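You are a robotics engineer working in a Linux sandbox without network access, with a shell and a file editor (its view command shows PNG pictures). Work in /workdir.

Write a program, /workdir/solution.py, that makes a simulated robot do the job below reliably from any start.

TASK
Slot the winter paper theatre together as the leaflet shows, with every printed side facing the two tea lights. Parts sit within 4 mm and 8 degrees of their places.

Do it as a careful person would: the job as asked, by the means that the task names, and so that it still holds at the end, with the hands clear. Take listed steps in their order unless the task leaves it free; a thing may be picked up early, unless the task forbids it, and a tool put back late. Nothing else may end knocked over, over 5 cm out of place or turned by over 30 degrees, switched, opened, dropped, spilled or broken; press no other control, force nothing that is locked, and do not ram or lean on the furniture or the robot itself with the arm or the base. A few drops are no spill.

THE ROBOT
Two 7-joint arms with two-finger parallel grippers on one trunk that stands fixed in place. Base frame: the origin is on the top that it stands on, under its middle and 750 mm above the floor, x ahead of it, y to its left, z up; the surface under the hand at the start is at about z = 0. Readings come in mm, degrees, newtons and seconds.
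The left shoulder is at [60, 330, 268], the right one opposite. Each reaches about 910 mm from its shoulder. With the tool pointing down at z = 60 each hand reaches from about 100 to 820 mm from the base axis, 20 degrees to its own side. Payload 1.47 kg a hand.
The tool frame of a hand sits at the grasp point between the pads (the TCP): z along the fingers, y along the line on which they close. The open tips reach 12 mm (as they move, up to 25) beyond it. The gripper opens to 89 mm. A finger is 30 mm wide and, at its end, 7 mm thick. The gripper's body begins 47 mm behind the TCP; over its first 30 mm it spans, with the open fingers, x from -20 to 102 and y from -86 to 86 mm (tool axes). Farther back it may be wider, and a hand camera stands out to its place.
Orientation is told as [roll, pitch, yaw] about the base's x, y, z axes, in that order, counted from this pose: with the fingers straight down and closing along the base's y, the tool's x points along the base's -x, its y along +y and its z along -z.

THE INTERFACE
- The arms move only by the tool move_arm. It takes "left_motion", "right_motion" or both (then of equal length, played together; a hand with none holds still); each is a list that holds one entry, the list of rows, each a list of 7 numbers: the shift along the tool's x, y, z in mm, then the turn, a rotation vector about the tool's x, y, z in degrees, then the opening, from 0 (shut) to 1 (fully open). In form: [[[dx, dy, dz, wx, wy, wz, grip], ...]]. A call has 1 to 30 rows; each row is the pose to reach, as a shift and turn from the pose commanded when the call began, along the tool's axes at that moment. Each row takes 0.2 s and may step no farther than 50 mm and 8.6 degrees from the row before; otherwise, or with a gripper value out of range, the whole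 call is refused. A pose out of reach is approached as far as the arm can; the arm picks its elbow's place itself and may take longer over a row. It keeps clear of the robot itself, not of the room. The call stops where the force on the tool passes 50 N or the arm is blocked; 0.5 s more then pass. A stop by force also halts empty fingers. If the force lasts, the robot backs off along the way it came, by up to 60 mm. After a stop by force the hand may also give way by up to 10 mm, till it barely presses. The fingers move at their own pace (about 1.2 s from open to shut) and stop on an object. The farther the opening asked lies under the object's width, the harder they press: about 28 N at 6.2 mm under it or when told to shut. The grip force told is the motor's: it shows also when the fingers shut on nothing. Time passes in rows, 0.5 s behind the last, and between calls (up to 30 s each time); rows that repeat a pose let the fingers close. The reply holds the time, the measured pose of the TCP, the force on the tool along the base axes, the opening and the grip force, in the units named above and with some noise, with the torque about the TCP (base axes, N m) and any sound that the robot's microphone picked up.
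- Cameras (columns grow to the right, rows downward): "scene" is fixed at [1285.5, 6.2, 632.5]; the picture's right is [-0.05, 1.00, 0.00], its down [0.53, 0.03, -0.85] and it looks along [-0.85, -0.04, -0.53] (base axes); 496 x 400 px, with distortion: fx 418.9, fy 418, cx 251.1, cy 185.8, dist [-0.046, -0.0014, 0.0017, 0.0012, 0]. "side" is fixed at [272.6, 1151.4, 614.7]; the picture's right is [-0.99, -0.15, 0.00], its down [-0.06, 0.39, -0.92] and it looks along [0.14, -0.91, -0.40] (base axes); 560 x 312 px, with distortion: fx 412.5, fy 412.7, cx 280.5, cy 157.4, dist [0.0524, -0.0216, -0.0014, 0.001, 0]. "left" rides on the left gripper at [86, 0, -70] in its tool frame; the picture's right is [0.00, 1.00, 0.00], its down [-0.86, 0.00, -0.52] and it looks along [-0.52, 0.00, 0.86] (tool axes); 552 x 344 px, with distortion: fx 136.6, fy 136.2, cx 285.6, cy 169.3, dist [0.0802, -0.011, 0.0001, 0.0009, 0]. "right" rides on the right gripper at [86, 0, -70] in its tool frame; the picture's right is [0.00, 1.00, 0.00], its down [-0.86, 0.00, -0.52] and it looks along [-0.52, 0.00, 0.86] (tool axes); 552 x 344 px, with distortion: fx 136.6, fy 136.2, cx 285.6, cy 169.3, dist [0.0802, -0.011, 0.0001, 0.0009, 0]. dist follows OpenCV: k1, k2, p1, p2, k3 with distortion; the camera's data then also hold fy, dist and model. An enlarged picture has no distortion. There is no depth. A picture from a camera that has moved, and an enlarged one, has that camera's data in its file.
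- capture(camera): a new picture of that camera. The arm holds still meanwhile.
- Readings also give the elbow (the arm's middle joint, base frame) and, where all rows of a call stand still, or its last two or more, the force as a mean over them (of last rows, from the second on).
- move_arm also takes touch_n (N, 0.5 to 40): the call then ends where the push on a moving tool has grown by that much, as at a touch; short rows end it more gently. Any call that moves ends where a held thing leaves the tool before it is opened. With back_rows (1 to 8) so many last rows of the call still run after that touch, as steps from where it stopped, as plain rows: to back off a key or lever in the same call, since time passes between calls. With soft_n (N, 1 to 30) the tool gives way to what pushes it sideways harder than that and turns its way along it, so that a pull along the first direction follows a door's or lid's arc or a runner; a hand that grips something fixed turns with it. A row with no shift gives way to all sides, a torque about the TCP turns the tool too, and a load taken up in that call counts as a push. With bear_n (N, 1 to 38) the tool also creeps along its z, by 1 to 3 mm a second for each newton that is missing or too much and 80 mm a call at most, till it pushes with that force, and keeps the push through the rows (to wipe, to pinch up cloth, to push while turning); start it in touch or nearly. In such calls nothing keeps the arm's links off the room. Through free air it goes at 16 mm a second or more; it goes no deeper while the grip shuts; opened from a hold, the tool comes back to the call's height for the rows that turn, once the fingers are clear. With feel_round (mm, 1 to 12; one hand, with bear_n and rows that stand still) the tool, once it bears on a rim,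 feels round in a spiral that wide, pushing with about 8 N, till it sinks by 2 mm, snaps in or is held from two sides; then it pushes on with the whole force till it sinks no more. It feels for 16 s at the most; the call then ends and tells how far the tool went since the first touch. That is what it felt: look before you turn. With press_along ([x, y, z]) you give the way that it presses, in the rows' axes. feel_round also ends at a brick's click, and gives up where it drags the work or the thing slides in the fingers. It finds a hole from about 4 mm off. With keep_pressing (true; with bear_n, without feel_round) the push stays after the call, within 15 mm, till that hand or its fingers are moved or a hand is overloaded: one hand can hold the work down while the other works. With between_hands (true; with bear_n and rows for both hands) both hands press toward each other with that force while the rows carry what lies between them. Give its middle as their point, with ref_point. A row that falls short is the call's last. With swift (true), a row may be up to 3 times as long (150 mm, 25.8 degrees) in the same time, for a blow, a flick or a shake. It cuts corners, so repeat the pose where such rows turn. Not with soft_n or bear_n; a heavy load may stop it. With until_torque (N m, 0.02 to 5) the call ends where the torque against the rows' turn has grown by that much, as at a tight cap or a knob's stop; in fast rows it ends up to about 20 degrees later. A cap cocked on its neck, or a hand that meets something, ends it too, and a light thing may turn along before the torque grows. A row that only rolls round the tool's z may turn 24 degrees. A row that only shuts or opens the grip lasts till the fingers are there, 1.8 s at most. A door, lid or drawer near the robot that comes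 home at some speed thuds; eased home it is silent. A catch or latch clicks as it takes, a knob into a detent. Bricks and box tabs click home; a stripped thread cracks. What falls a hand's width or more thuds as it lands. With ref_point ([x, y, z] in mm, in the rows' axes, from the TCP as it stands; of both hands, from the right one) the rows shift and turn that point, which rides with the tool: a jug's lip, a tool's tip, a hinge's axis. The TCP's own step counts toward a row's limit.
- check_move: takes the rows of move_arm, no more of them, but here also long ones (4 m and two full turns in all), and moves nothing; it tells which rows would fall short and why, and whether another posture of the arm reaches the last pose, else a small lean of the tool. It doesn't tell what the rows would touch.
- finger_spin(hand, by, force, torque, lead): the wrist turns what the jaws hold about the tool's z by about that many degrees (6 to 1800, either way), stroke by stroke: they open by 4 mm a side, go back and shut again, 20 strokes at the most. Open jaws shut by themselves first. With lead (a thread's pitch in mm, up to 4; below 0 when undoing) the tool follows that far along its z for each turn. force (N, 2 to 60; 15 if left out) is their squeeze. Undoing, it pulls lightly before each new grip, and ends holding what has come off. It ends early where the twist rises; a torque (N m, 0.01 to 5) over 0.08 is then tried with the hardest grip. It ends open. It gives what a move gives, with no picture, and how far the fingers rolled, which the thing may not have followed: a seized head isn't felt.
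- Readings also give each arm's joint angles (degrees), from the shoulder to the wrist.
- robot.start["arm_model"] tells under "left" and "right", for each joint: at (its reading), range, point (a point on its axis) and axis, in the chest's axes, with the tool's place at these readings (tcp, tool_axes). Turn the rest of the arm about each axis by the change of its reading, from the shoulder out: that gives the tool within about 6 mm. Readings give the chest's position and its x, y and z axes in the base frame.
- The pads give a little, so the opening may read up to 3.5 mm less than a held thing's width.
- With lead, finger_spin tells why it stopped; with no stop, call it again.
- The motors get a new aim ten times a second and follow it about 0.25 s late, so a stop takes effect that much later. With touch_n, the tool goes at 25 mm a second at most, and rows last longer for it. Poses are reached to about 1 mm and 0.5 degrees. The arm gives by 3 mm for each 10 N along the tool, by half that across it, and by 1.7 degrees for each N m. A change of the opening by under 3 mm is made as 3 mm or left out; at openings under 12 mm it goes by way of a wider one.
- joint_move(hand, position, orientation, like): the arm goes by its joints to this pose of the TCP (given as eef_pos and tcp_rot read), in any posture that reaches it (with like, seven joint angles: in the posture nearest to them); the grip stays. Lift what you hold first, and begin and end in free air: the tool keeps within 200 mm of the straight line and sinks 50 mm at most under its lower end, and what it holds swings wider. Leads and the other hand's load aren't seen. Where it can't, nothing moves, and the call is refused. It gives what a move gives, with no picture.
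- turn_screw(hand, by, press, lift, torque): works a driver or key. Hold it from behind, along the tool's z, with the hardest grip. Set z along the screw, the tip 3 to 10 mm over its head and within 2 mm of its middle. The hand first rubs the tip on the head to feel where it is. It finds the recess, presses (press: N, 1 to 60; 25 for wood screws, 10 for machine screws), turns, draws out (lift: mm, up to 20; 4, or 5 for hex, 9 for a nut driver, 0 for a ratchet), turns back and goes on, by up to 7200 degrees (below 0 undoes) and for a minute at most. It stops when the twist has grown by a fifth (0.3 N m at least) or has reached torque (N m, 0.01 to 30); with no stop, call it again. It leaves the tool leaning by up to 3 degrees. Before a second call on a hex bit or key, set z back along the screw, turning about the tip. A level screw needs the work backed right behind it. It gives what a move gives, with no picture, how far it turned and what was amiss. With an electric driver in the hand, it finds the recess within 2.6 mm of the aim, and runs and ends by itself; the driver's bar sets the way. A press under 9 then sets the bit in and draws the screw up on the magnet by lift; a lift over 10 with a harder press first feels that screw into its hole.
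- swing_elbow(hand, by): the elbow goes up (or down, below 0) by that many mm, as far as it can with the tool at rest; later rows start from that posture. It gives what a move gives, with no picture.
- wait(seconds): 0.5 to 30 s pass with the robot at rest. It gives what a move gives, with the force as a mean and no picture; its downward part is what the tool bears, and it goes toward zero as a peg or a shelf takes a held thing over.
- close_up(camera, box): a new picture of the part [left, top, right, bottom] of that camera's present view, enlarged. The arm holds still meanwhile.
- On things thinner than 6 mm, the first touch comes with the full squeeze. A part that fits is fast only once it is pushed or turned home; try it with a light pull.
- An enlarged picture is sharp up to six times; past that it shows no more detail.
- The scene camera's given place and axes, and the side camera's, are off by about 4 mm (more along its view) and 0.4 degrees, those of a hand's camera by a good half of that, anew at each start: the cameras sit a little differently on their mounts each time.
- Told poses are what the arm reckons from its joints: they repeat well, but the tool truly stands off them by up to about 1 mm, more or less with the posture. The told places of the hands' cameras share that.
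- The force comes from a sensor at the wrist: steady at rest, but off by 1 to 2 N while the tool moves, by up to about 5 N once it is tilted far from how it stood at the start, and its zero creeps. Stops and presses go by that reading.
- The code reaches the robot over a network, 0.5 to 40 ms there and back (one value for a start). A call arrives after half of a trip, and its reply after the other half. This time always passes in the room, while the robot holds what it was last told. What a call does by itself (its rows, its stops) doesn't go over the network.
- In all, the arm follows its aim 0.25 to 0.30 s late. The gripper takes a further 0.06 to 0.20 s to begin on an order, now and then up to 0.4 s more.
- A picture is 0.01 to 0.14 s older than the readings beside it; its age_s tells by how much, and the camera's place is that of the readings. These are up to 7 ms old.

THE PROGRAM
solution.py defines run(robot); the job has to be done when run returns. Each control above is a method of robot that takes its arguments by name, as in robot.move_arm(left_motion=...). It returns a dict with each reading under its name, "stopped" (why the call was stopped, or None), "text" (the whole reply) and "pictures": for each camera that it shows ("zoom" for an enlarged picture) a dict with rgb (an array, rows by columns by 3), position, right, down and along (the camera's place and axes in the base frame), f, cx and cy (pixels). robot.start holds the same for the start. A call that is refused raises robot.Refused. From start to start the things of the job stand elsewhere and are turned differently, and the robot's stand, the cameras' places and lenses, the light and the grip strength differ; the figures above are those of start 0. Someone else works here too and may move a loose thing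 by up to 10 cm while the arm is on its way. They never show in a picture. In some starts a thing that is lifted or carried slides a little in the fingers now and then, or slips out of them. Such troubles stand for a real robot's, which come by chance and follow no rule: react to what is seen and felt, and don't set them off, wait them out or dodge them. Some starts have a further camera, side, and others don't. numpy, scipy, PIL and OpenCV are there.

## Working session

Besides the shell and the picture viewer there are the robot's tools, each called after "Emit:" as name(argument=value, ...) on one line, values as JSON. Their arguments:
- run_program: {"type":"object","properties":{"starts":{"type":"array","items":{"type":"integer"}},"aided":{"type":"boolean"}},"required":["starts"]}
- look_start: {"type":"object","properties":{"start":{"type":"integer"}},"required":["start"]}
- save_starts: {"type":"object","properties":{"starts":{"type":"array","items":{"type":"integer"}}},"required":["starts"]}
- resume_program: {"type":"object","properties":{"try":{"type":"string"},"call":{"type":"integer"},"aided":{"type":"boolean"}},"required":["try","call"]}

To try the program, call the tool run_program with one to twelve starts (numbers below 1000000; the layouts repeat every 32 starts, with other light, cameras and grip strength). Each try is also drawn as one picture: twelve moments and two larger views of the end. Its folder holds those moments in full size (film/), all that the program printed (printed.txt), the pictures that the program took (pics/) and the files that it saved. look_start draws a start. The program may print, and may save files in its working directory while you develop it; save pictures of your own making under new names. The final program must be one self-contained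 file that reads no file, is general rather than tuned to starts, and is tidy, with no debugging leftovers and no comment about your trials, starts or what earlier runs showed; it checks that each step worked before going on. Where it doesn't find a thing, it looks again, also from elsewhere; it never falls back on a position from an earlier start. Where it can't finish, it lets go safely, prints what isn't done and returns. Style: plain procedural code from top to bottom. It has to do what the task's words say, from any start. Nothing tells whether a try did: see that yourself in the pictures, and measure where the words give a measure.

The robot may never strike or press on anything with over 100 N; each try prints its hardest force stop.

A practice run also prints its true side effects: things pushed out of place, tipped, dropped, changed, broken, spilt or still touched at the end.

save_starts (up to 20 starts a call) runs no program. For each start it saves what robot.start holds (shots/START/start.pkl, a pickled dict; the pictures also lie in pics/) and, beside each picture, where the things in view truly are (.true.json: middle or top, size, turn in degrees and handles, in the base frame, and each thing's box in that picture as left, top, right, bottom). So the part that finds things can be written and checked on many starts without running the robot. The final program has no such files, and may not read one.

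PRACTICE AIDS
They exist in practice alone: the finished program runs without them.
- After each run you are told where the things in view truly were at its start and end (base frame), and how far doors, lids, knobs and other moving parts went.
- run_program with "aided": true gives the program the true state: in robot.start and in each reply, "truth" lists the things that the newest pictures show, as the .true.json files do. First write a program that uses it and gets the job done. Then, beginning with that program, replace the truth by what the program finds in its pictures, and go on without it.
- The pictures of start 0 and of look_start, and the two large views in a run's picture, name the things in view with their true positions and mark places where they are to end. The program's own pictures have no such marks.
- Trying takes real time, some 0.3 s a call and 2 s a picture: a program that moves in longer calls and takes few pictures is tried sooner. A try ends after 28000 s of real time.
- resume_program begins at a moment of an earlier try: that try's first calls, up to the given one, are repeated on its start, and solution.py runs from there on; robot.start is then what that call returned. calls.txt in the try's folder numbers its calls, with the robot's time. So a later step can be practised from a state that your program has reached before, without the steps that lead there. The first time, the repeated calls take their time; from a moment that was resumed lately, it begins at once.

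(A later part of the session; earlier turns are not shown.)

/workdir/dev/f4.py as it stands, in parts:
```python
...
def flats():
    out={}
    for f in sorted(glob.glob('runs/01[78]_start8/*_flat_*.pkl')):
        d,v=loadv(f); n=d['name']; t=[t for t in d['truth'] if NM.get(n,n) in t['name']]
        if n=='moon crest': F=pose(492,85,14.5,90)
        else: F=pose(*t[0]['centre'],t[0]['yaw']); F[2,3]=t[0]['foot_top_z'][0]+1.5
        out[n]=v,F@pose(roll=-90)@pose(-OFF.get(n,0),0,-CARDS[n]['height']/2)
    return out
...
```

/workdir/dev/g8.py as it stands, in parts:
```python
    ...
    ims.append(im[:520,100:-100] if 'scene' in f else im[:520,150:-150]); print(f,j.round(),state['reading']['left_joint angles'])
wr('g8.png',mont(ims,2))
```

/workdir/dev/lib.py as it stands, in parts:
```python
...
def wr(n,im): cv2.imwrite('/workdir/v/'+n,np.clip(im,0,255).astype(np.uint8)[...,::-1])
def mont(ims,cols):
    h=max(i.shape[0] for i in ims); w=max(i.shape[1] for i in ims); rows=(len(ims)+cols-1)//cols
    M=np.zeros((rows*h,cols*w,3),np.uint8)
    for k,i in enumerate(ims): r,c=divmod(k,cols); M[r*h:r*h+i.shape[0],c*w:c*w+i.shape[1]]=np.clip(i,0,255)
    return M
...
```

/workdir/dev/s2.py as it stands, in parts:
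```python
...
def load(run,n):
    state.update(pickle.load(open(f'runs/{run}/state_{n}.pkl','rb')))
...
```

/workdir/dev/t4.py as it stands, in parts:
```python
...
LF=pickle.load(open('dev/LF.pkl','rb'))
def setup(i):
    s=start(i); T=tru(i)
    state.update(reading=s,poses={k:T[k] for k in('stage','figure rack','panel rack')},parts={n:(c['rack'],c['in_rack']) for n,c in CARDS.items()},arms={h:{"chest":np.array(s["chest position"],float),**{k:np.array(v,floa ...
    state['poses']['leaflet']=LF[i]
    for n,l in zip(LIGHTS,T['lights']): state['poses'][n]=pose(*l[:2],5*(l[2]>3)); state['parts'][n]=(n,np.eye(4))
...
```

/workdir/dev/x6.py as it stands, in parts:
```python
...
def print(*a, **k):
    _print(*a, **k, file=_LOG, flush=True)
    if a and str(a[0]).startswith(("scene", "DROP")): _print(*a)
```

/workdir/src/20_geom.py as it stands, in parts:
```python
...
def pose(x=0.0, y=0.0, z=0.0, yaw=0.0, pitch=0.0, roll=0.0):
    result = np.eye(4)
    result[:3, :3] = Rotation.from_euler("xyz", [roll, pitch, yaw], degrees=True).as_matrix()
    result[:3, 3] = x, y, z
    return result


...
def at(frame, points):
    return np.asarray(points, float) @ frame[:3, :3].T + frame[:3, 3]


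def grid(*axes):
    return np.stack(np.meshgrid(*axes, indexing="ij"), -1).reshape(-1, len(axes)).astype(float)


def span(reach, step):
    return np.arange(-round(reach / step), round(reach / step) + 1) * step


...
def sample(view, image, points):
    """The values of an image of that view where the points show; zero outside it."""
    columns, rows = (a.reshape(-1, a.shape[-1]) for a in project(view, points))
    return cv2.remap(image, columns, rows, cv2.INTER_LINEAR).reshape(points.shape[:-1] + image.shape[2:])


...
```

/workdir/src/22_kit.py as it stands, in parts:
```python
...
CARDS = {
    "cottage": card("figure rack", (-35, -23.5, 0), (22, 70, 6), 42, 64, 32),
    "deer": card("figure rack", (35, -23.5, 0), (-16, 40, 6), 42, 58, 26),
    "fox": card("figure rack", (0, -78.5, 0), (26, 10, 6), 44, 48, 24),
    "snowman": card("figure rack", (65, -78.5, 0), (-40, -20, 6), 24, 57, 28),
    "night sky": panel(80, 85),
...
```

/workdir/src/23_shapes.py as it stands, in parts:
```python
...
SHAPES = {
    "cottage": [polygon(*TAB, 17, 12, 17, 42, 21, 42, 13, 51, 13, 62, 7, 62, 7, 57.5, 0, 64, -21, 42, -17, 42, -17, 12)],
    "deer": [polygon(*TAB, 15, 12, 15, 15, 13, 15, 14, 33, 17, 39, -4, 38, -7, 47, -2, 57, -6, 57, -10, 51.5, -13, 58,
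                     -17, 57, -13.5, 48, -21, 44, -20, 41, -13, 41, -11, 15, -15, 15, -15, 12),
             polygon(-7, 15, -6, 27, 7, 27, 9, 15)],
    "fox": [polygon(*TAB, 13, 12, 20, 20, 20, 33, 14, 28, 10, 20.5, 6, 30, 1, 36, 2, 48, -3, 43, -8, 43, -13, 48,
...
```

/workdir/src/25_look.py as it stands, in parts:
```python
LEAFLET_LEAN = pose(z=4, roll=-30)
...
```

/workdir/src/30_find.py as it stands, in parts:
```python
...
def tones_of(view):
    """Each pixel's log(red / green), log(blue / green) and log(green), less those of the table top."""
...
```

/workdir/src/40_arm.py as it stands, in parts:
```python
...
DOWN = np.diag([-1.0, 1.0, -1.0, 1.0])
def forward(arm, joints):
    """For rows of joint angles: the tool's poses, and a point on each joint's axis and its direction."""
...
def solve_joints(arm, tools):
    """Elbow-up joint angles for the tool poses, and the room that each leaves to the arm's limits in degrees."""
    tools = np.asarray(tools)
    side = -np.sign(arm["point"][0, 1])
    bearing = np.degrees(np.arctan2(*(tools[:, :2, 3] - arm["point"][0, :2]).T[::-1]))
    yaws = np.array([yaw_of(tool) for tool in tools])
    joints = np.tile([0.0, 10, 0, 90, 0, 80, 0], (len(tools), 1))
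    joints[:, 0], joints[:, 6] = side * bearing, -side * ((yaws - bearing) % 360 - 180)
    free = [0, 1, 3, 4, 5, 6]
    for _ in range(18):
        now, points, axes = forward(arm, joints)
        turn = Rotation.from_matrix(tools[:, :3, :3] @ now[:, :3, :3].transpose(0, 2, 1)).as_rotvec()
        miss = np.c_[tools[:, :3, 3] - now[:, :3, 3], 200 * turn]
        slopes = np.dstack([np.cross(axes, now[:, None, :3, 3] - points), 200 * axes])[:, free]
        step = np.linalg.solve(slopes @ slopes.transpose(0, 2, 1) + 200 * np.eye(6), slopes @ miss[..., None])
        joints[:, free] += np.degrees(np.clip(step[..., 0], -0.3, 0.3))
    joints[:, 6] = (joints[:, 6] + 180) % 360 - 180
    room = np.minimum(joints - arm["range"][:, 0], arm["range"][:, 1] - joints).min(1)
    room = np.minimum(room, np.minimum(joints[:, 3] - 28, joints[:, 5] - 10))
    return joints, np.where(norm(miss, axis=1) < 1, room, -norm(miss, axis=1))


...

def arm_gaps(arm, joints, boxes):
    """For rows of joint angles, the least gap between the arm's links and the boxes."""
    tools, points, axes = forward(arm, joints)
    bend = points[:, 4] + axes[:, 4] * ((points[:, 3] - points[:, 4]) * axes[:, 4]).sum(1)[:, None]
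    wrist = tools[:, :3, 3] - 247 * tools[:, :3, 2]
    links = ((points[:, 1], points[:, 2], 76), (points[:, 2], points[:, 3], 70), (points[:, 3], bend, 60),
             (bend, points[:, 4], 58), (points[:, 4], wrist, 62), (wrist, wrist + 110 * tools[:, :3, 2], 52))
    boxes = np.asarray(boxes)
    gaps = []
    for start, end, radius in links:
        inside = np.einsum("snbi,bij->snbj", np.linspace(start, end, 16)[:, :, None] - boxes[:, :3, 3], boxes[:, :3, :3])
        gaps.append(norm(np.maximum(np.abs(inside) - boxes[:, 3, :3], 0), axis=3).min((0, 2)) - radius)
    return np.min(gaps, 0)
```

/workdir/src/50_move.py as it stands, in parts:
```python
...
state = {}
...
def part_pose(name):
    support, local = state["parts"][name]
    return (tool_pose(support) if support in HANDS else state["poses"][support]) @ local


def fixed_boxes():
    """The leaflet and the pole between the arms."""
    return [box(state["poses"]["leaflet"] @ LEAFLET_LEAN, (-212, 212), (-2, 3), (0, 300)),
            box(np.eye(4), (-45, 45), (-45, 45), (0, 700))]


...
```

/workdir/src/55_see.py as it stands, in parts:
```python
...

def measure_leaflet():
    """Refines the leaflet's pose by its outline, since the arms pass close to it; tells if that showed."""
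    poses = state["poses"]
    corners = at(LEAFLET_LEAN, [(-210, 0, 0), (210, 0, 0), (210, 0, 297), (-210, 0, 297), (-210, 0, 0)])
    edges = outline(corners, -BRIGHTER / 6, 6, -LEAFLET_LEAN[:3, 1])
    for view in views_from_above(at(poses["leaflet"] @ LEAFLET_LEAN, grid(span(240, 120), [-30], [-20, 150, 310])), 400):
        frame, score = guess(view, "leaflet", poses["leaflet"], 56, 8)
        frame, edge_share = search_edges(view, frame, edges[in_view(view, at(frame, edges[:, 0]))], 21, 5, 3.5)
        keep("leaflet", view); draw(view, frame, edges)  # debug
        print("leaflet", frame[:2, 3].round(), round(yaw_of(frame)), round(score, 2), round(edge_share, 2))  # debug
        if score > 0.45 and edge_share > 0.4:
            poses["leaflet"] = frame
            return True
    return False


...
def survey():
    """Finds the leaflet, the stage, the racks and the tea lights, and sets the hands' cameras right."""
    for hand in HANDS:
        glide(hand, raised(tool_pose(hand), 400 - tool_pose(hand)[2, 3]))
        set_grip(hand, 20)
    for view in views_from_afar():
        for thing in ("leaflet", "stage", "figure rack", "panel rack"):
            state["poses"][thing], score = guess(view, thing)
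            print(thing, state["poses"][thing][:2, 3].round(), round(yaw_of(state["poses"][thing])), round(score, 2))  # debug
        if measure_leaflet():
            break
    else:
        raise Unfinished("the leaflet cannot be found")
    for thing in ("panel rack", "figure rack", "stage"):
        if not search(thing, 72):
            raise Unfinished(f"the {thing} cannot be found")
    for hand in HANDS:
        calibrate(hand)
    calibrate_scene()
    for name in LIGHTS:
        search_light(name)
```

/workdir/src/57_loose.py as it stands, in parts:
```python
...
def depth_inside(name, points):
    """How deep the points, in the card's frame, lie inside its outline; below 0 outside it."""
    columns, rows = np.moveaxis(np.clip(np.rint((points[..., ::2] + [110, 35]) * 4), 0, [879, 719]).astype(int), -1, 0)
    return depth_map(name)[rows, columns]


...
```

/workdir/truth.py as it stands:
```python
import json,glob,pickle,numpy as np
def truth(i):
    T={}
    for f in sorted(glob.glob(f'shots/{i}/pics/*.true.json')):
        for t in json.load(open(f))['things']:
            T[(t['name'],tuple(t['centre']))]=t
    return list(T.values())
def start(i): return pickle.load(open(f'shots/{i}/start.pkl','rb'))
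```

View /workdir/v/g8.png

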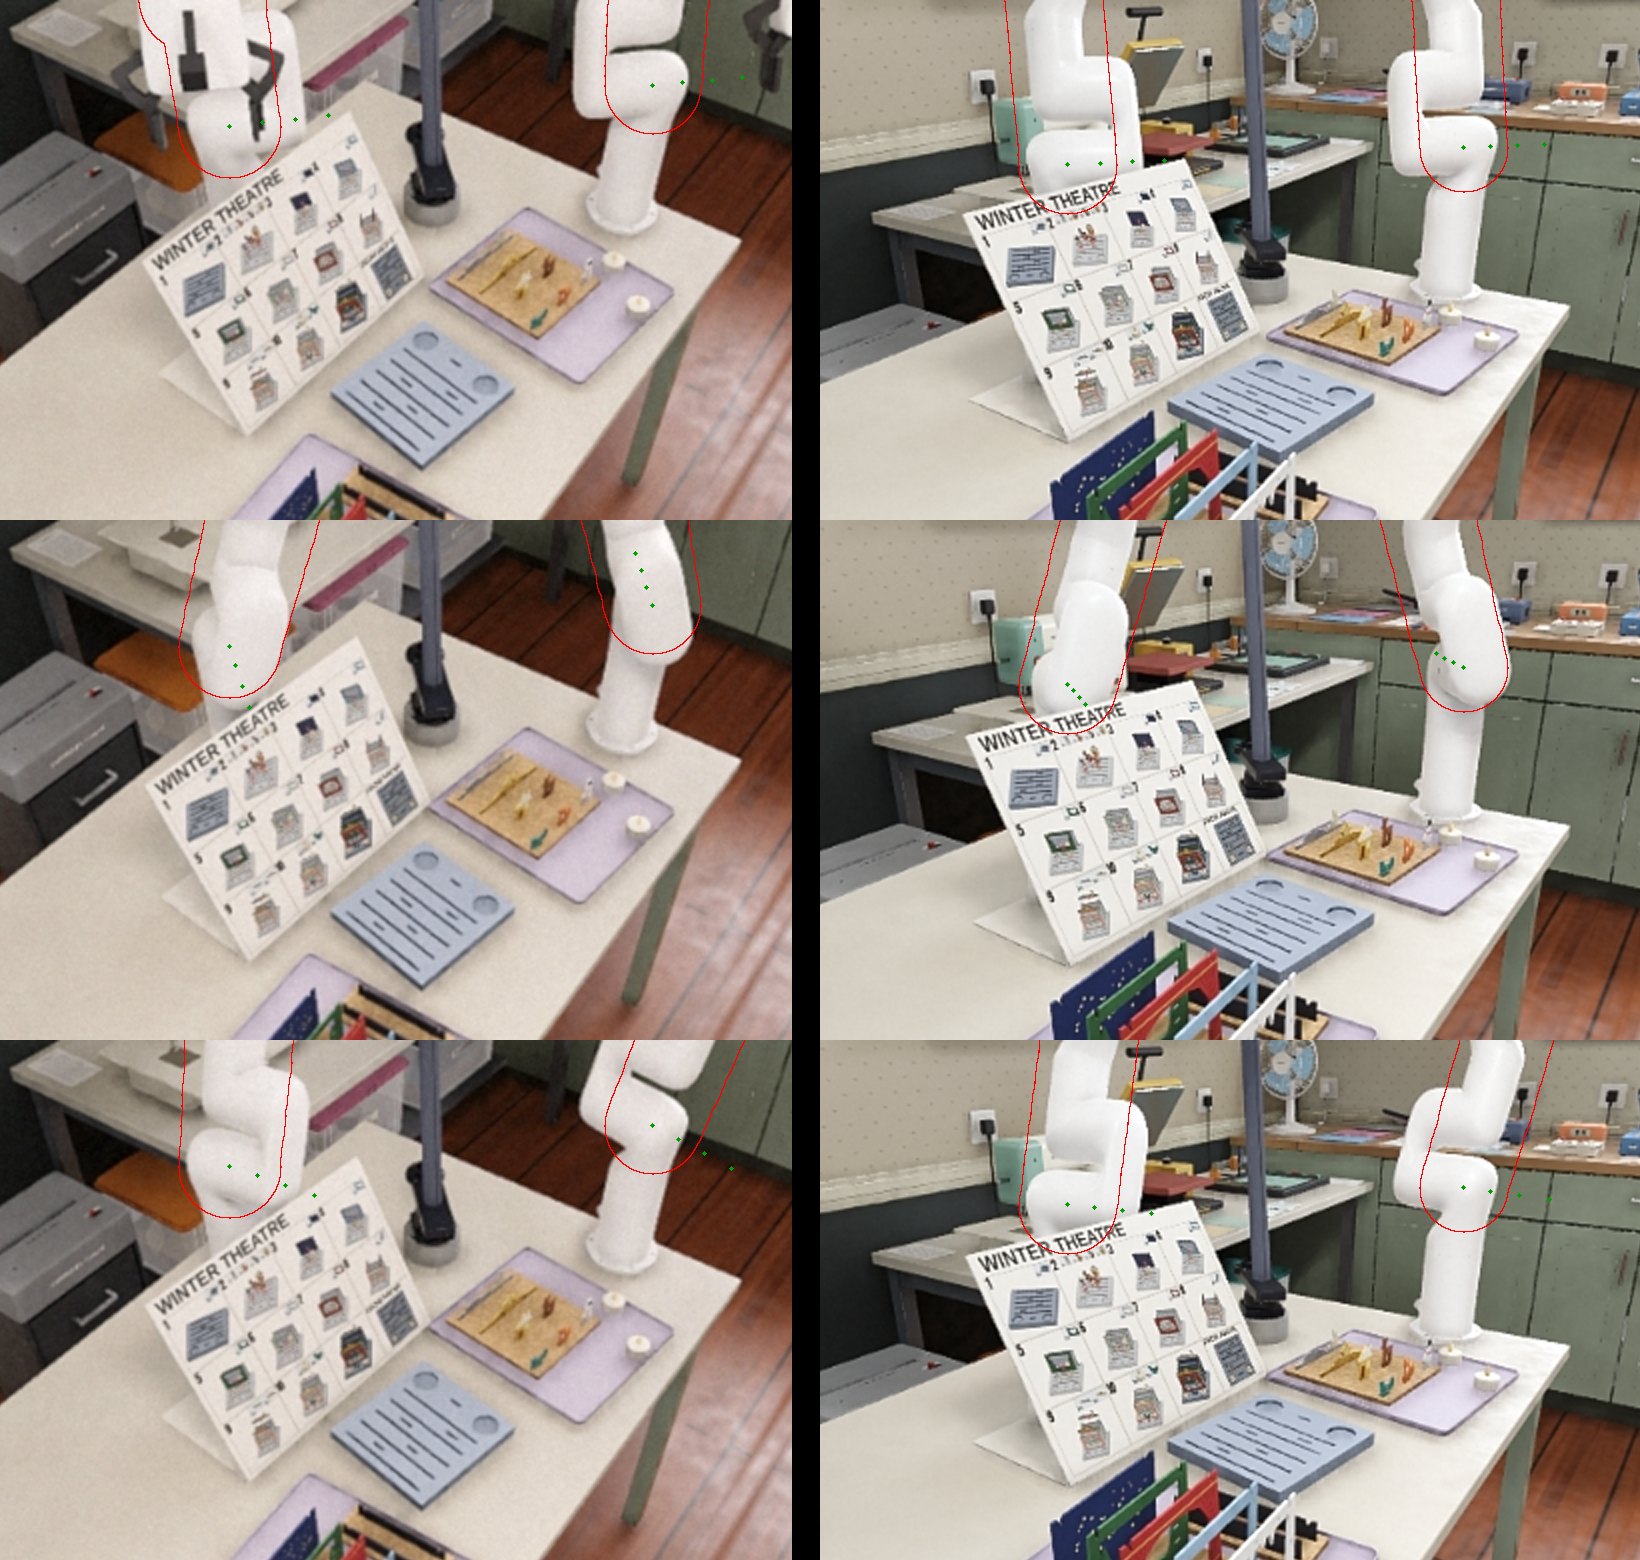

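```bash
cd /workdir && cat dev/t4.py && python - <<'E'
p='src/40_arm.py'; s=open(p).read()
old=s[s.index('def arm_gaps'):]
new='''def arm_links(arm, joints):
    """For rows of joint angles, the arm's links as rods with round ends: start, end and radius."""
    tools, points, axes = forward(arm, joints)
    upward = (points[:, 2] - points[:, 1]) / norm(arm["point"][2] - arm["point"][1])
    housing = points[:, 1] - np.sign(arm["point"][0, 1]) * 88 * axes[:, 1]
    bend = points[:, 4] + axes[:, 4] * ((points[:, 3] - points[:, 4]) * axes[:, 4]).sum(1)[:, None]
    wrist = tools[:, :3, 3] - 247 * tools[:, :3, 2]
    return [(points[:, 1], points[:, 2], 58), (points[:, 2], points[:, 3], 70), (points[:, 3], bend, 60),
            (bend, points[:, 4], 58), (points[:, 4], wrist, 62), (wrist, wrist + 110 * tools[:, :3, 2], 52)] + [
        (start - 18 * upward, start + 140 * upward, 31)
        for start in (housing + ahead * np.cross(axes[:, 1], upward) for ahead in (-25, 25))]


def arm_gaps(arm, joints, boxes):
    """For rows of joint angles, the least gap between the arm's links and the boxes."""
    boxes = np.asarray(boxes)
    gaps = []
    for start, end, radius in arm_links(arm, joints):
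        inside = np.einsum("snbi,bij->snbj", np.linspace(start, end, 16)[:, :, None] - boxes[:, :3, 3], boxes[:, :3, :3])
        gaps.append(norm(np.maximum(np.abs(inside) - boxes[:, 3, :3], 0), axis=3).min((0, 2)) - radius)
    return np.min(gaps, 0)
'''
s=s.replace(old,new)
s=s.replace('''    joints = np.tile([0.0, 10, 0, 90, 0, 80, 0], (len(tools), 1))
    joints[:, 0], joints[:, 6] = side * bearing, -side * ((yaws - bearing) % 360 - 180)''','''    joints = np.tile([0.0, 10, -arm["swivel"], 90, 0, 80, 0], (len(tools), 1))
    joints[:, 0], joints[:, 6] = side * bearing + arm["swivel"], -side * ((yaws - bearing) % 360 - 180)''')
open(p,'w').write(s)
E
sed -i 's/^for f in sorted(glob.glob(.runs\/024_start2\/v\*_s\*.pkl.)):/for f in sorted(glob.glob("runs\/024_start2\/v*_side.pkl")):/; s/mont(ims,2)/mont(ims,3)/' dev/g8.py; python dev/g8.py
```

```text
exec(open('dev/lib.py').read())
LF=pickle.load(open('dev/LF.pkl','rb'))
def setup(i):
    s=start(i); T=tru(i)
    state.update(reading=s,poses={k:T[k] for k in('stage','figure rack','panel rack')},parts={n:(c['rack'],c['in_rack']) for n,c in CARDS.items()},arms={h:{"chest":np.array(s["chest position"],float),**{k:np.array(v,float) for k,v in s["arm_model"][h].items()}} for h in HANDS})
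    state['poses']['leaflet']=LF[i]
    for n,l in zip(LIGHTS,T['lights']): state['poses'][n]=pose(*l[:2],5*(l[2]>3)); state['parts'][n]=(n,np.eye(4))
if __name__=='__main__':
  import io,contextlib
  for i in range(20):
    setup(i); out=[]
    for n in PARTS:
        m,h,g,tu,pl=plan(n); out.append(f"{h[0] if pl[0]=='stage' else h[0].upper()}{m:2.0f}")
        state['parts'][n]=('stage',PARTS[n]['on_stage'])
    S=state['poses']['stage']; print(f'{i:2}',' '.join(out),'stage in leaflet',diff(LF[i],S).round())
runs/024_start2/v0007_side.pkl [[  0. -20.  -0.  90.  -0.  90.   0.]] [0.0, -20.2, -0.2, 90.3, 0.2, 89.7, -0.2]
runs/024_start2/v0014_side.pkl [[-82. -20.  -2.  90.  -1.  90.   1.]] [-81.9, -19.9, -2.0, 89.8, -1.2, 90.3, 0.8]
runs/024_start2/v0021_side.pkl [[-38. -20.  -1.  90.  89.  89.   0.]] [57.1, -19.9, 1.7, 79.9, 1.7, 60.2, -1.0]
```

View /workdir/v/g8.png

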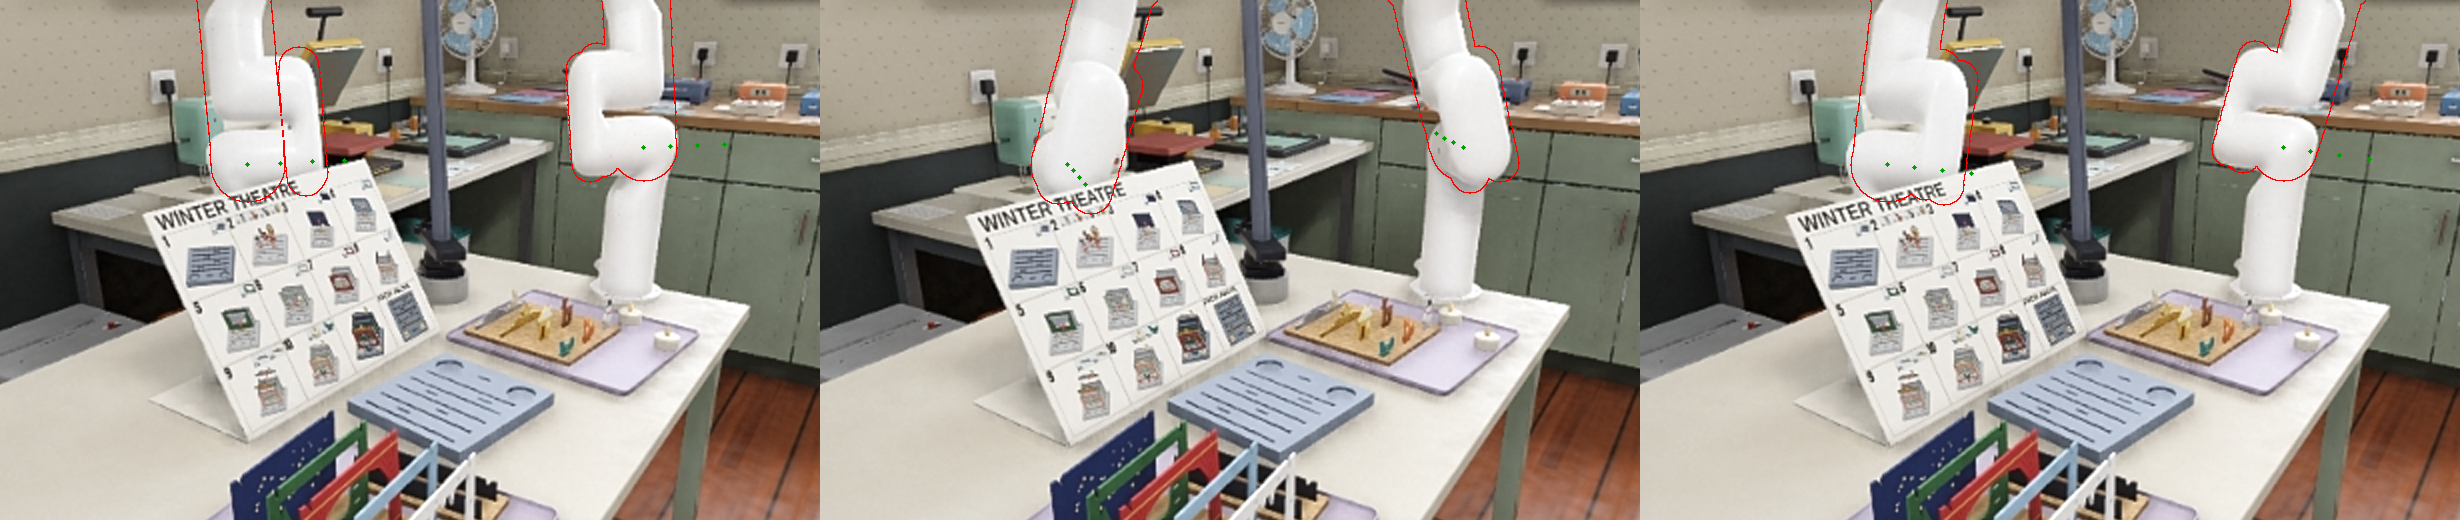

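```bash
cd /workdir && cat > dev/t6.py <<'E'
__name__='x'; exec(open('dev/t4.py').read())
for i in range(20):
    setup(i); P=state['poses']; arm=state['arms']['right']; out=[]
    keys=[part_pose(n)@pose(z=z,yaw=0)@DOWN for n in ('night sky','icicles','first comb') for z in (CARDS[n]['grip']+24,)]+[P['stage']@pose(z=60)@DOWN,pose(330,-540,390,180)@DOWN]
    for sw in (0,20,40,60):
        arm['swivel']=sw; best=None
        for turn in (0,180):
            j,room=solve_joints(arm,[k@pose(yaw=turn) for k in keys]); g=np.where(room>0,arm_gaps(arm,j,fixed_boxes()[:1]),-99); best=g if best is None else np.maximum(best,g)
        out.append(' '.join(f'{x:3.0f}' for x in best))
    print(f'{i:2}',' | '.join(out),' J2',j[:,1].round())
E
python dev/t6.py
```

```text
 0  -9 -18   4  31 -17 |   3 -17  23  42 -16 |  15 -18  29  40  14 |  18 -23  17  37 -99  J2 [ 46.  70.  49.  38. -59.]
 1  47  39  65  61  22 |  78  61  74  58  33 |  86  65  68  54  84 |  86  48  58  48 -99  J2 [  1.  45.  44.  57. -59.]
 2  -0 -17  14  42 -13 |  13 -15  33  52  -9 |  26 -17  33  51  23 |  22 -24  20  51 -99  J2 [ 46.  72.  51.  19. -59.]
 3  63  60  72 105  64 |  84  70  95 104  59 | 114  84 102  98  94 | 124  86  80  89 -99  J2 [ -6.  41.  43.  47. -59.]
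 4  21  23  45  53   7 |  46  40  56  54  39 |  60  40  55  55  60 |  59  29  52  55 -99  J2 [ 12.  48.  34.  43. -59.]
 5  37  31  56  72  24 |  61  43  68  72  55 |  75  44  65  73  78 |  73  29  58  73 -99  J2 [ 20.  54.  42.  37. -59.]
 6  23  23  40  36  -3 |  44  31  41  39  31 |  44  28  41  41  44 |  44  21  40  42 -99  J2 [ 11.  48.  37.  47. -59.]
 7  59  58  73  96  62 |  77  69  98 107  57 | 105  82 109 100  93 | 123  84  92  89 -99  J2 [ -3.  42.  36.  44. -59.]
 8  36  31  56  71  23 |  59  43  68  72  55 |  73  43  66  73  76 |  70  28  60  74 -99  J2 [ 22.  54.  40.  36. -59.]
 9  32  27  52  63  19 |  56  39  63  64  51 |  69  39  61  64  72 |  66  24  54  63 -99  J2 [ 23.  55.  42.  44. -59.]
10 197 180 172 128 184 | 219 180 177 104 186 | 240 177 142  75 196 | 235 154  84  41 -99  J2 [  8.  47.  56.  65. -59.]
11  20  15  31  33 -13 |  37  27  31  35  20 |  37  24  31  36  37 |  37  17  29  37 -99  J2 [  2.  46.  43.  38. -59.]
12  18  14  37  55   5 |  43  27  47  55  38 |  54  29  45  56  56 |  53  16  39  56 -99  J2 [ 18.  53.  44.  20. -59.]
13   8   6  28  48  -2 |  31  20  42  48  31 |  48  25  40  48  50 |  46  12  35  49 -99  J2 [ 19.  53.  42.  29. -59.]
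14  34  29  52  75  25 |  57  40  67  75  57 |  74  44  64  75  77 |  72  28  57  76 -99  J2 [ 20.  53.  42.  25. -59.]
15 -10 -99   1  36 -17 |   1 -99  15  45 -16 |  10 -99  21  45  14 |  10 -99   6  44 -99  J2 [ 51.  72.  57.  25. -59.]
16  10   9  31  46  -5 |  35  25  42  46  26 |  49  28  41  47  49 |  48  17  36  47 -99  J2 [ 12.  50.  40.  34. -59.]
17  56  45  71  98  48 |  78  54  87  98  80 |  97  57  83  99 101 |  92  37  72  99 -99  J2 [ 23.  56.  44.  28. -59.]
18  84  81  98 118  85 | 104  91 124 118  82 | 134 102 127 111 121 | 145  94 110 100 -99  J2 [  1.  44.  37.  49. -59.]
19  22  20  43  60  14 |  44  34  59  61  46 |  63  38  57  61  66 |  61  24  52  61 -99  J2 [ 20.  52.  38.  37. -59.]
```

```bash
cd /workdir && python - <<'E'
p='src/55_see.py'; s=open(p).read()
s=s.replace('''        if measure_leaflet():
            break
''','''        swivel_elbows()
        if measure_leaflet():
            break
''')
s=s.replace('''def measure_leaflet():''','''def swivel_elbows():
    """Has an arm that stands close to the leaflet turn its shoulder's housing away from it."""
    top_edge = at(state["poses"]["leaflet"] @ LEAFLET_LEAN, grid(span(210, 30), [0], [297]))
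    for arm in state["arms"].values():
        arm["swivel"] = 35 if norm(top_edge[:, :2] - arm["point"][0, :2], axis=1).min() < 190 else 0


def measure_leaflet():''')
open(p,'w').write(s)
p='dev/t4.py'; s=open(p).read()
s=s.replace("state['poses']['leaflet']=LF[i]","state['poses']['leaflet']=LF[i]; swivel_elbows()").replace("'stage in leaflet'","[a['swivel'] for a in state['arms'].values()],'stage in leaflet'")
open(p,'w').write(s)
E
time python dev/t4.py
```

```text
 0 l28 l22 l20 l22 r22 r16 r21 r11 r18 r28 r27 l28 l25 l27 l28 L14 [0, 35] stage in leaflet [ -22. -238. -111.]
 1 l29 l28 l29 l29 r28 r29 r29 r29 r29 r29 r28 l28 l28 l28 l28 L14 [35, 35] stage in leaflet [  17. -251. -103.]
 2 l28 l25 l25 l22 r25 r17 r25 r10 r22 r28 r28 l27 l25 r28 l27 l21 [0, 35] stage in leaflet [   7. -161.   84.]
 3 l29 l29 l29 l29 r29 r29 r29 r29 r29 r29 r29 l28 l28 L 4 L 9 l 6 [35, 35] stage in leaflet [ -16. -172.  176.]
 4 r29 r28 r28 r28 r29 r28 r29 r28 r29 r29 r29 r28 r28 l29 l28 r28 [0, 35] stage in leaflet [   5. -239.   88.]
 5 r29 r28 r29 r28 r29 r29 r29 r28 r29 r28 r29 r28 r28 r28 r28 l20 [0, 35] stage in leaflet [  -3. -205.  136.]
 6 r28 l28 L14 l29 r28 r28 r28 r28 r28 r28 r28 l22 l28 l28 l28 l28 [0, 35] stage in leaflet [  32. -241. -160.]
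 7 l29 l29 l29 l29 r29 r29 r29 r29 r29 r29 r29 l28 l28 l 7 l19 l11 [35, 35] stage in leaflet [ -61. -190.  168.]
 8 r29 l29 r29 l29 r29 r29 r29 r28 r29 r29 r29 r28 r28 l24 l19 r28 [0, 35] stage in leaflet [   1. -192. -135.]
 9 l29 r28 r29 r28 r29 r29 r29 r28 r29 r29 r29 r28 r28 r27 r25 r-5 [0, 35] stage in leaflet [ -17. -243.  -23.]
10 l29 l29 l29 l28 l28 r25 r28 r29 r29 l29 r29 l28 l28 l-8 l-3 l 0 [35, 0] stage in leaflet [  18. -155. -179.]
11 l29 l29 l29 l29 r28 r28 r28 r25 r28 r28 r28 l28 l28 l29 l28 r22 [0, 35] stage in leaflet [  59. -173.  -95.]
12 r28 r28 l29 l29 r29 r28 r29 r28 r28 r28 r28 r28 r28 l28 l28 l23 [0, 35] stage in leaflet [  11. -146.   94.]
13 l29 l29 r28 l22 r28 r28 r28 r27 r28 r28 r28 r28 r28 r24 r27 r24 [0, 35] stage in leaflet [ -32. -193.  -78.]
14 r28 r28 r28 r27 r29 r29 r29 r28 r29 r29 r29 r28 r28 l28 r28 r28 [0, 35] stage in leaflet [ -92. -153.  101.]
15 r25 r10 l 9 l14 r19 r 9 r17 r 3 r14 r25 r22 l28 r22 l20 l18 l12 [0, 35] stage in leaflet [  -5. -187. -175.]
16 l29 r28 l29 r25 r28 r28 r28 r28 r28 r28 r28 r28 r28 r22 r22 L10 [0, 35] stage in leaflet [ -33. -215.   -2.]
17 r29 r28 r29 l29 r29 r29 r29 r29 r29 r29 r29 r28 r28 l-5 r-6 r28 [0, 35] stage in leaflet [ -79. -142. -148.]
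18 l29 l29 l29 l29 r29 r29 r29 r29 r29 r29 r29 l28 l28 l28 l28 l28 [35, 0] stage in leaflet [ -74. -195.   67.]
19 r29 r28 r29 r28 r29 r28 r29 r28 r29 r29 r29 r28 r28 l28 r28 l28 [0, 35] stage in leaflet [ -59. -218.   88.]
real	2m19.368s
user	2m18.727s
sys	0m0.055s
```

```bash
cd /workdir && cat > dev/g9.py <<'E'
exec(open('/workdir/dev/lib.py').read())
FL=pickle.load(open('dev/flats.pkl','rb')); ims=[]
for n,x in FL.items():
    v,F=(x['view'],x['pose']) if isinstance(x,dict) else x
    if v['rgb'].ndim<3: v['rgb']=cv2.imdecode(v['rgb'],1)
    v['rgb']=v['rgb'].astype(np.float32); c=CARDS[n]; s=500/(c['width']+20) if c['width']>100 else 4.5
    xs=np.arange(-c['width']/2-10,c['width']/2+10,1/s); zs=np.arange(c['height']+8,-8,-1/s)
    up=1.5*np.sign(F[2,1]); P=grid(zs,xs,[up])[:,[1,2,0]].reshape(len(zs),len(xs),3)
    im=sample(v,v['rgb'],at(F,P)).clip(0,255).astype(np.uint8).copy()
    for C in SHAPES[n]: cv2.polylines(im,[np.int32(np.c_[(C[:,0]-xs[0])*s,(zs[0]-C[:,1])*s]*8)],True,(255,0,255),1,cv2.LINE_AA,3)
    ims.append(im); Q=P[depth_inside(n,P)>1.5][::7]; T=sample(v,tones_of(v),at(F,Q)[None])[0]
    print(n,'front' if up<0 else 'back',np.median(T,0),np.percentile(T,10,0),np.percentile(T,90,0))
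wr('g9.png',mont(ims,4))
E
python dev/g9.py
```

```text
cottage front [ 0.08 -0.45  0.09] [-0.03 -0.57 -0.54] [0.44 0.05 0.23]
deer front [ 0.37 -0.35 -0.55] [ 0.36 -0.36 -0.56] [ 0.37 -0.34 -0.53]
fox front [ 0.42 -0.61 -0.28] [ 0.17 -0.62 -0.29] [ 0.43 -0.13  0.01]
snowman front [ 0.07 -0.1   0.33] [ 0.06 -0.1  -0.78] [ 0.1  -0.09  0.33]
sleigh front [-0.89  0.08 -0.21] [-0.91 -0.18 -0.22] [-0.17  0.09 -0.06]
star crest front [ 0.12 -0.61  0.01] [ 0.11 -0.63 -0.01] [ 0.15 -0.46  0.03]
moon crest front [-0.06 -0.06  0.18] [-0.06 -0.23  0.17] [-0.03 -0.06  0.35]
night sky front [-0.21  0.61 -1.05] [-0.26  0.52 -1.33] [-0.17  0.66 -0.81]
hill front [-0.17  0.15  0.03] [-0.19  0.14 -0.1 ] [-0.16  0.18  0.07]
forest front [-0.45 -0.27 -0.23] [-0.53 -0.31 -0.41] [-0.39 -0.23 -0.17]
curtain front [ 0.8   0.04 -0.8 ] [ 0.48 -0.19 -0.93] [ 0.89  0.06 -0.46]
icicles front [-0.04 -0.08  0.29] [-0.05 -0.08  0.27] [-0.04 -0.07  0.3 ]
first comb front [0. 0. 0.] [ 0.   -0.23 -1.01] [0.14 0.04 0.  ]
```

View /workdir/v/g9.png

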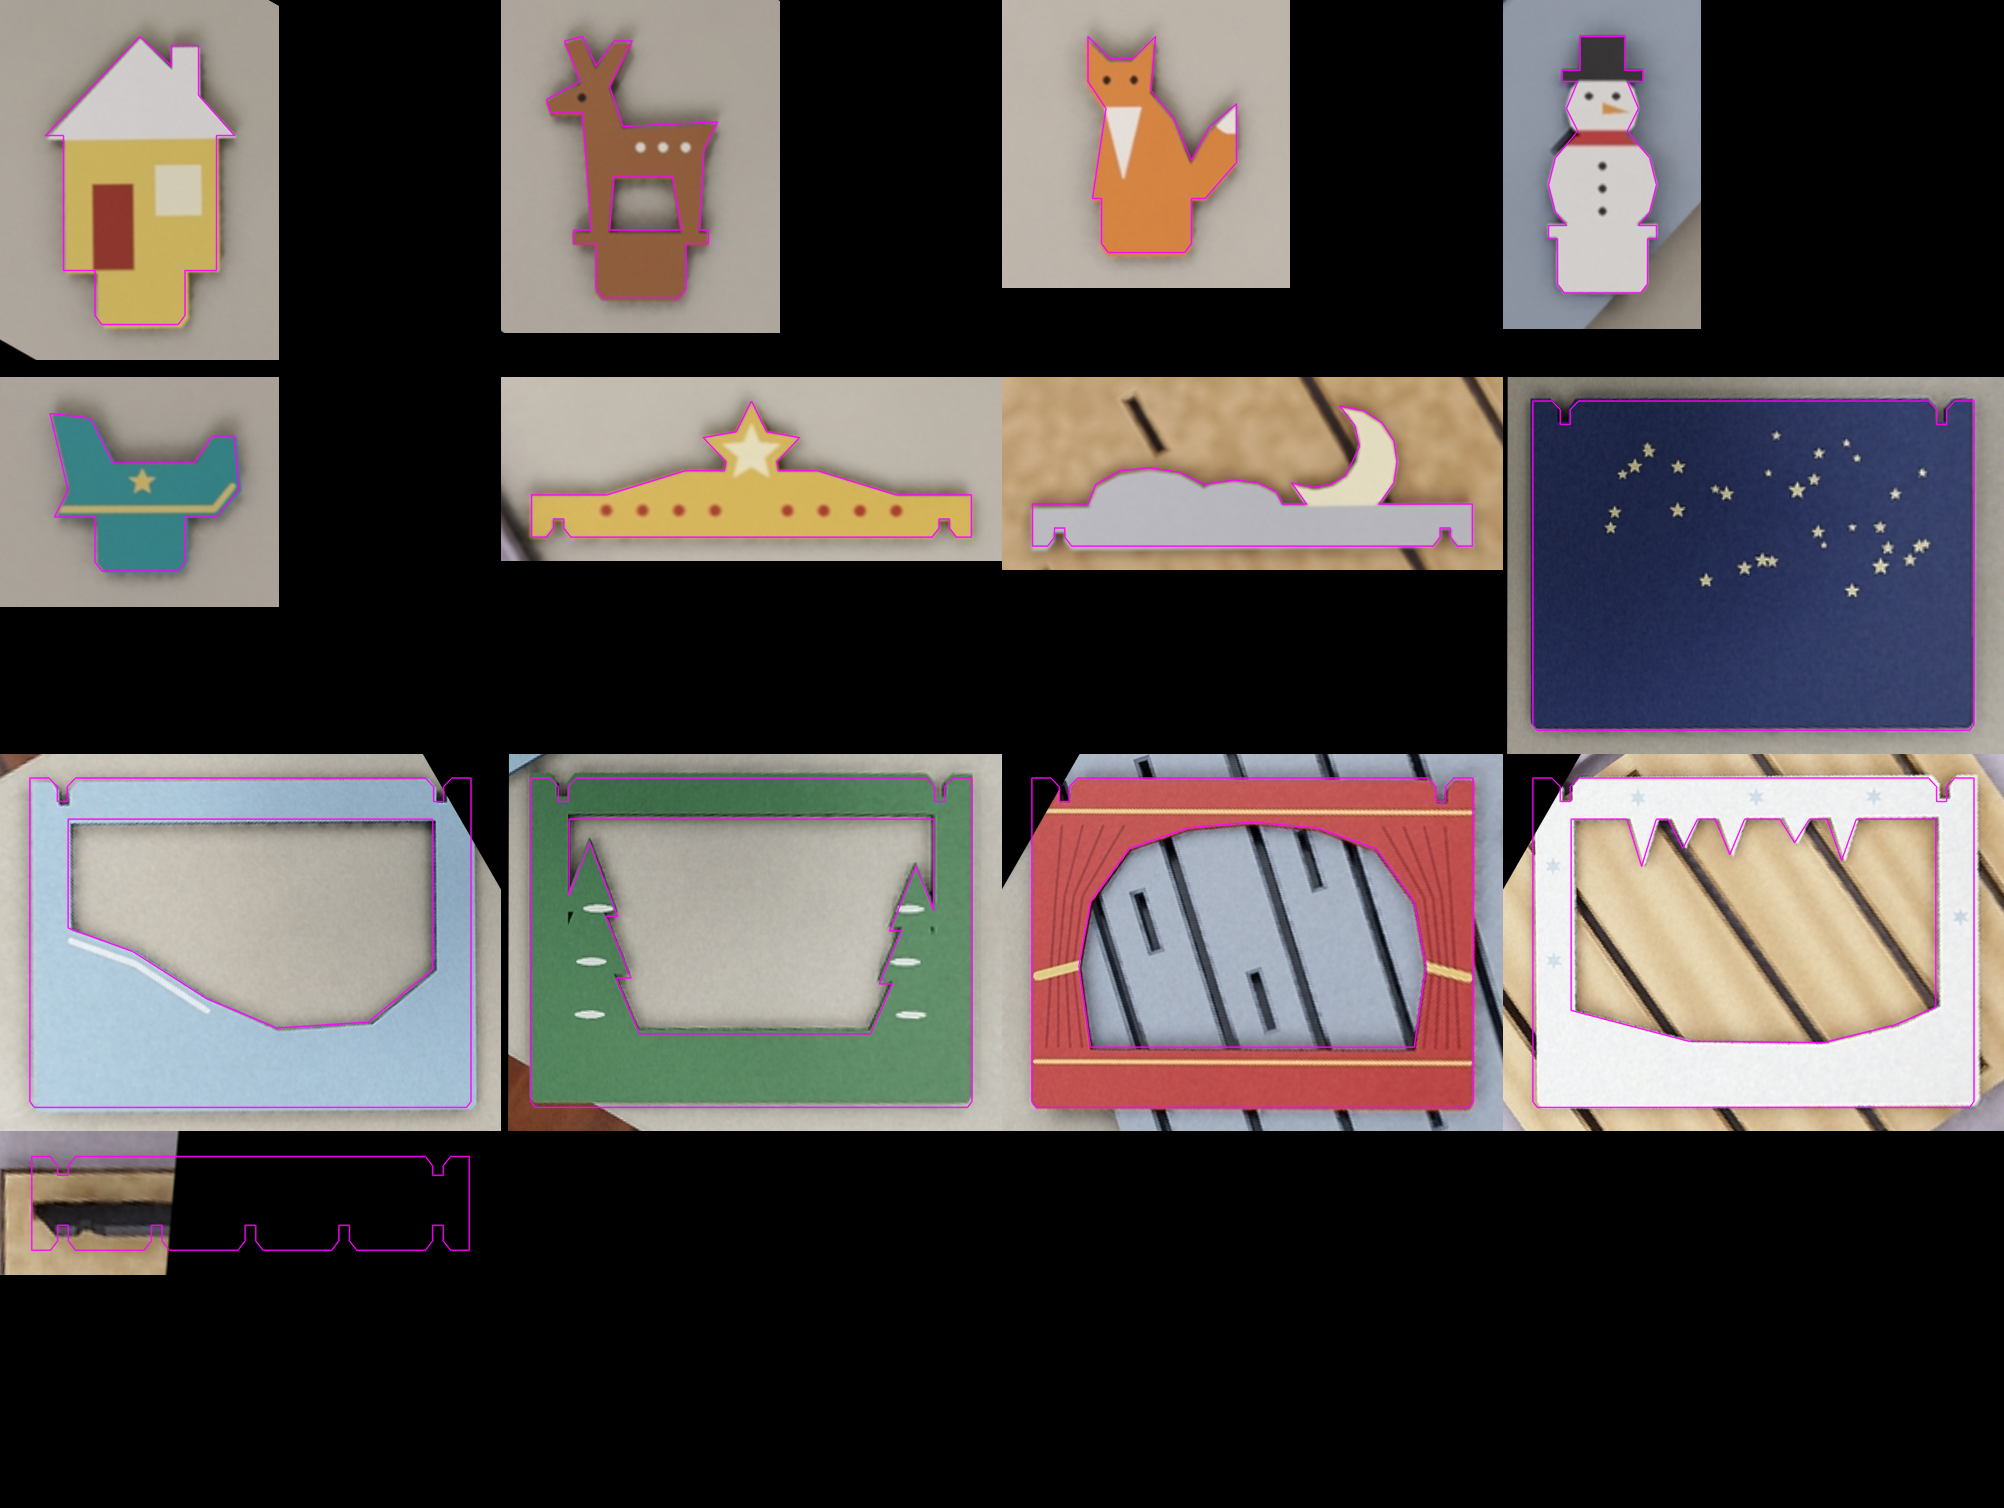

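```bash
cd /workdir && cat > dev/g10.py <<'E'
exec(open('/workdir/dev/lib.py').read())
FL=pickle.load(open('dev/flats.pkl','rb'))
for n,sg,thr in (('night sky',1,40),('forest',1,40),('star crest',-1,25),('snowman',-1,40),('curtain',1,40),('icicles',-1,10),('sleigh',1,25),('hill',1,12)):
    x=FL[n]; v,F=(x['view'],x['pose']) if isinstance(x,dict) else x
    if v['rgb'].ndim<3: v['rgb']=cv2.imdecode(v['rgb'],1)
    v['rgb']=v['rgb'].astype(np.float32); xs=np.arange(-80,80,.25); zs=np.arange(0,115,.25)
    P=grid(zs,xs,[-1.5])[:,[1,2,0]].reshape(len(zs),len(xs),3); g=sample(v,v['rgb'],at(F,P))[...,0 if n in('icicles','sleigh','hill') else 1]; m=depth_inside(n,P)>1.5
    base=np.median(g[m]); k,lab,st,c=cv2.connectedComponentsWithStats(((sg*(g-base)>thr)&m).astype(np.uint8))
    o=np.argsort(-st[1:,4])[:12]+1; print(n,base,[(round(xs[0]+c[i,0]/4,1),round(c[i,1]/4,1),round(st[i,4]/16,1),round(float(np.median(g[lab==i])))) for i in o])
E
python dev/g10.py | sed 's/np.float64//g'
```

```text
night sky 51.685547 [((4.4), (57.7), (20.4), 166), ((57.1), (62.7), (18.1), 169), ((43.3), (55.7), (17.8), 182), ((14.9), (81.6), (16.5), 176), ((33.5), (47.5), (12.8), 171), ((-3.0), (55.1), (12.1), 164), ((-25.8), (74.8), (11.9), 162), ((53.2), (57.9), (11.7), 159), ((45.7), (62.0), (11.3), 160), ((-9.1), (80.4), (11.1), 161), ((-35.7), (95.2), (11.1), 154), ((-16.1), (51.0), (10.9), 168)]
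forest 135.4375 [((54.3), (31.4), (20.9), 224), ((-55.0), (31.6), (20.2), 220), ((-54.4), (49.6), (20.2), 215), ((52.5), (49.4), (19.8), 227), ((-52.3), (67.6), (18.5), 214), ((54.8), (67.5), (16.1), 223)]
star crest 181.63281 [((48.0), (8.7), (16.9), 105), ((36.0), (8.7), (16.6), 103), ((-12.1), (8.8), (16.5), 109), ((24.0), (8.7), (16.5), 105), ((-24.1), (8.8), (16.4), 109), ((12.0), (8.8), (16.3), 107), ((-36.1), (8.9), (16.2), 113), ((-48.2), (8.9), (16.2), 114)]
snowman 206.15625 [((0.0), (51.1), (67.0), 53), ((-0.0), (34.3), (38.4), 66), ((1.8), (40.8), (6.0), 147), ((-0.0), (23.2), (3.2), 104), ((0.0), (18.2), (3.2), 100), ((-0.0), (28.2), (3.1), 107), ((3.0), (43.7), (3.0), 107), ((-3.0), (43.7), (2.9), 107)]
curtain 82.203125 [((1.9), (100.5), (260.4), 190), ((-0.7), (15.3), (254.9), 184), ((66.9), (45.8), (47.6), 199), ((-66.9), (46.3), (46.8), 204)]
icicles 239.88574 [((-71.0), (104.4), (70.4), 0), ((70.4), (64.7), (18.3), 214), ((40.9), (105.7), (16.2), 213), ((0.9), (105.5), (15.1), 213), ((-39.2), (105.2), (14.5), 213), ((-67.8), (49.9), (13.7), 215), ((-68.1), (82.0), (13.4), 214), ((68.2), (2.7), (1.7), 229), ((63.6), (36.1), (1.6), 212), ((63.5), (47.9), (1.6), 220), ((63.5), (41.5), (1.5), 220), ((63.5), (59.2), (0.9), 223)]
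sleigh 54.225098 [((2.1), (14.2), (72.0), 172), ((0.5), (19.7), (20.3), 158)]
hill 171.78125 [((-38.0), (46.4), (150.0), 223), ((-72.9), (24.9), (57.1), 187), ((-68.4), (4.5), (11.4), 184), ((-67.0), (15.2), (8.1), 185), ((-68.3), (25.7), (4.6), 185), ((-73.2), (54.1), (4.3), 188), ((-69.1), (30.2), (2.8), 184), ((-73.4), (84.5), (2.6), 186), ((-61.2), (103.3), (2.4), 187), ((-71.0), (23.9), (2.4), 185), ((-53.6), (110.2), (2.3), 186), ((-73.3), (61.3), (2.2), 186)]
```

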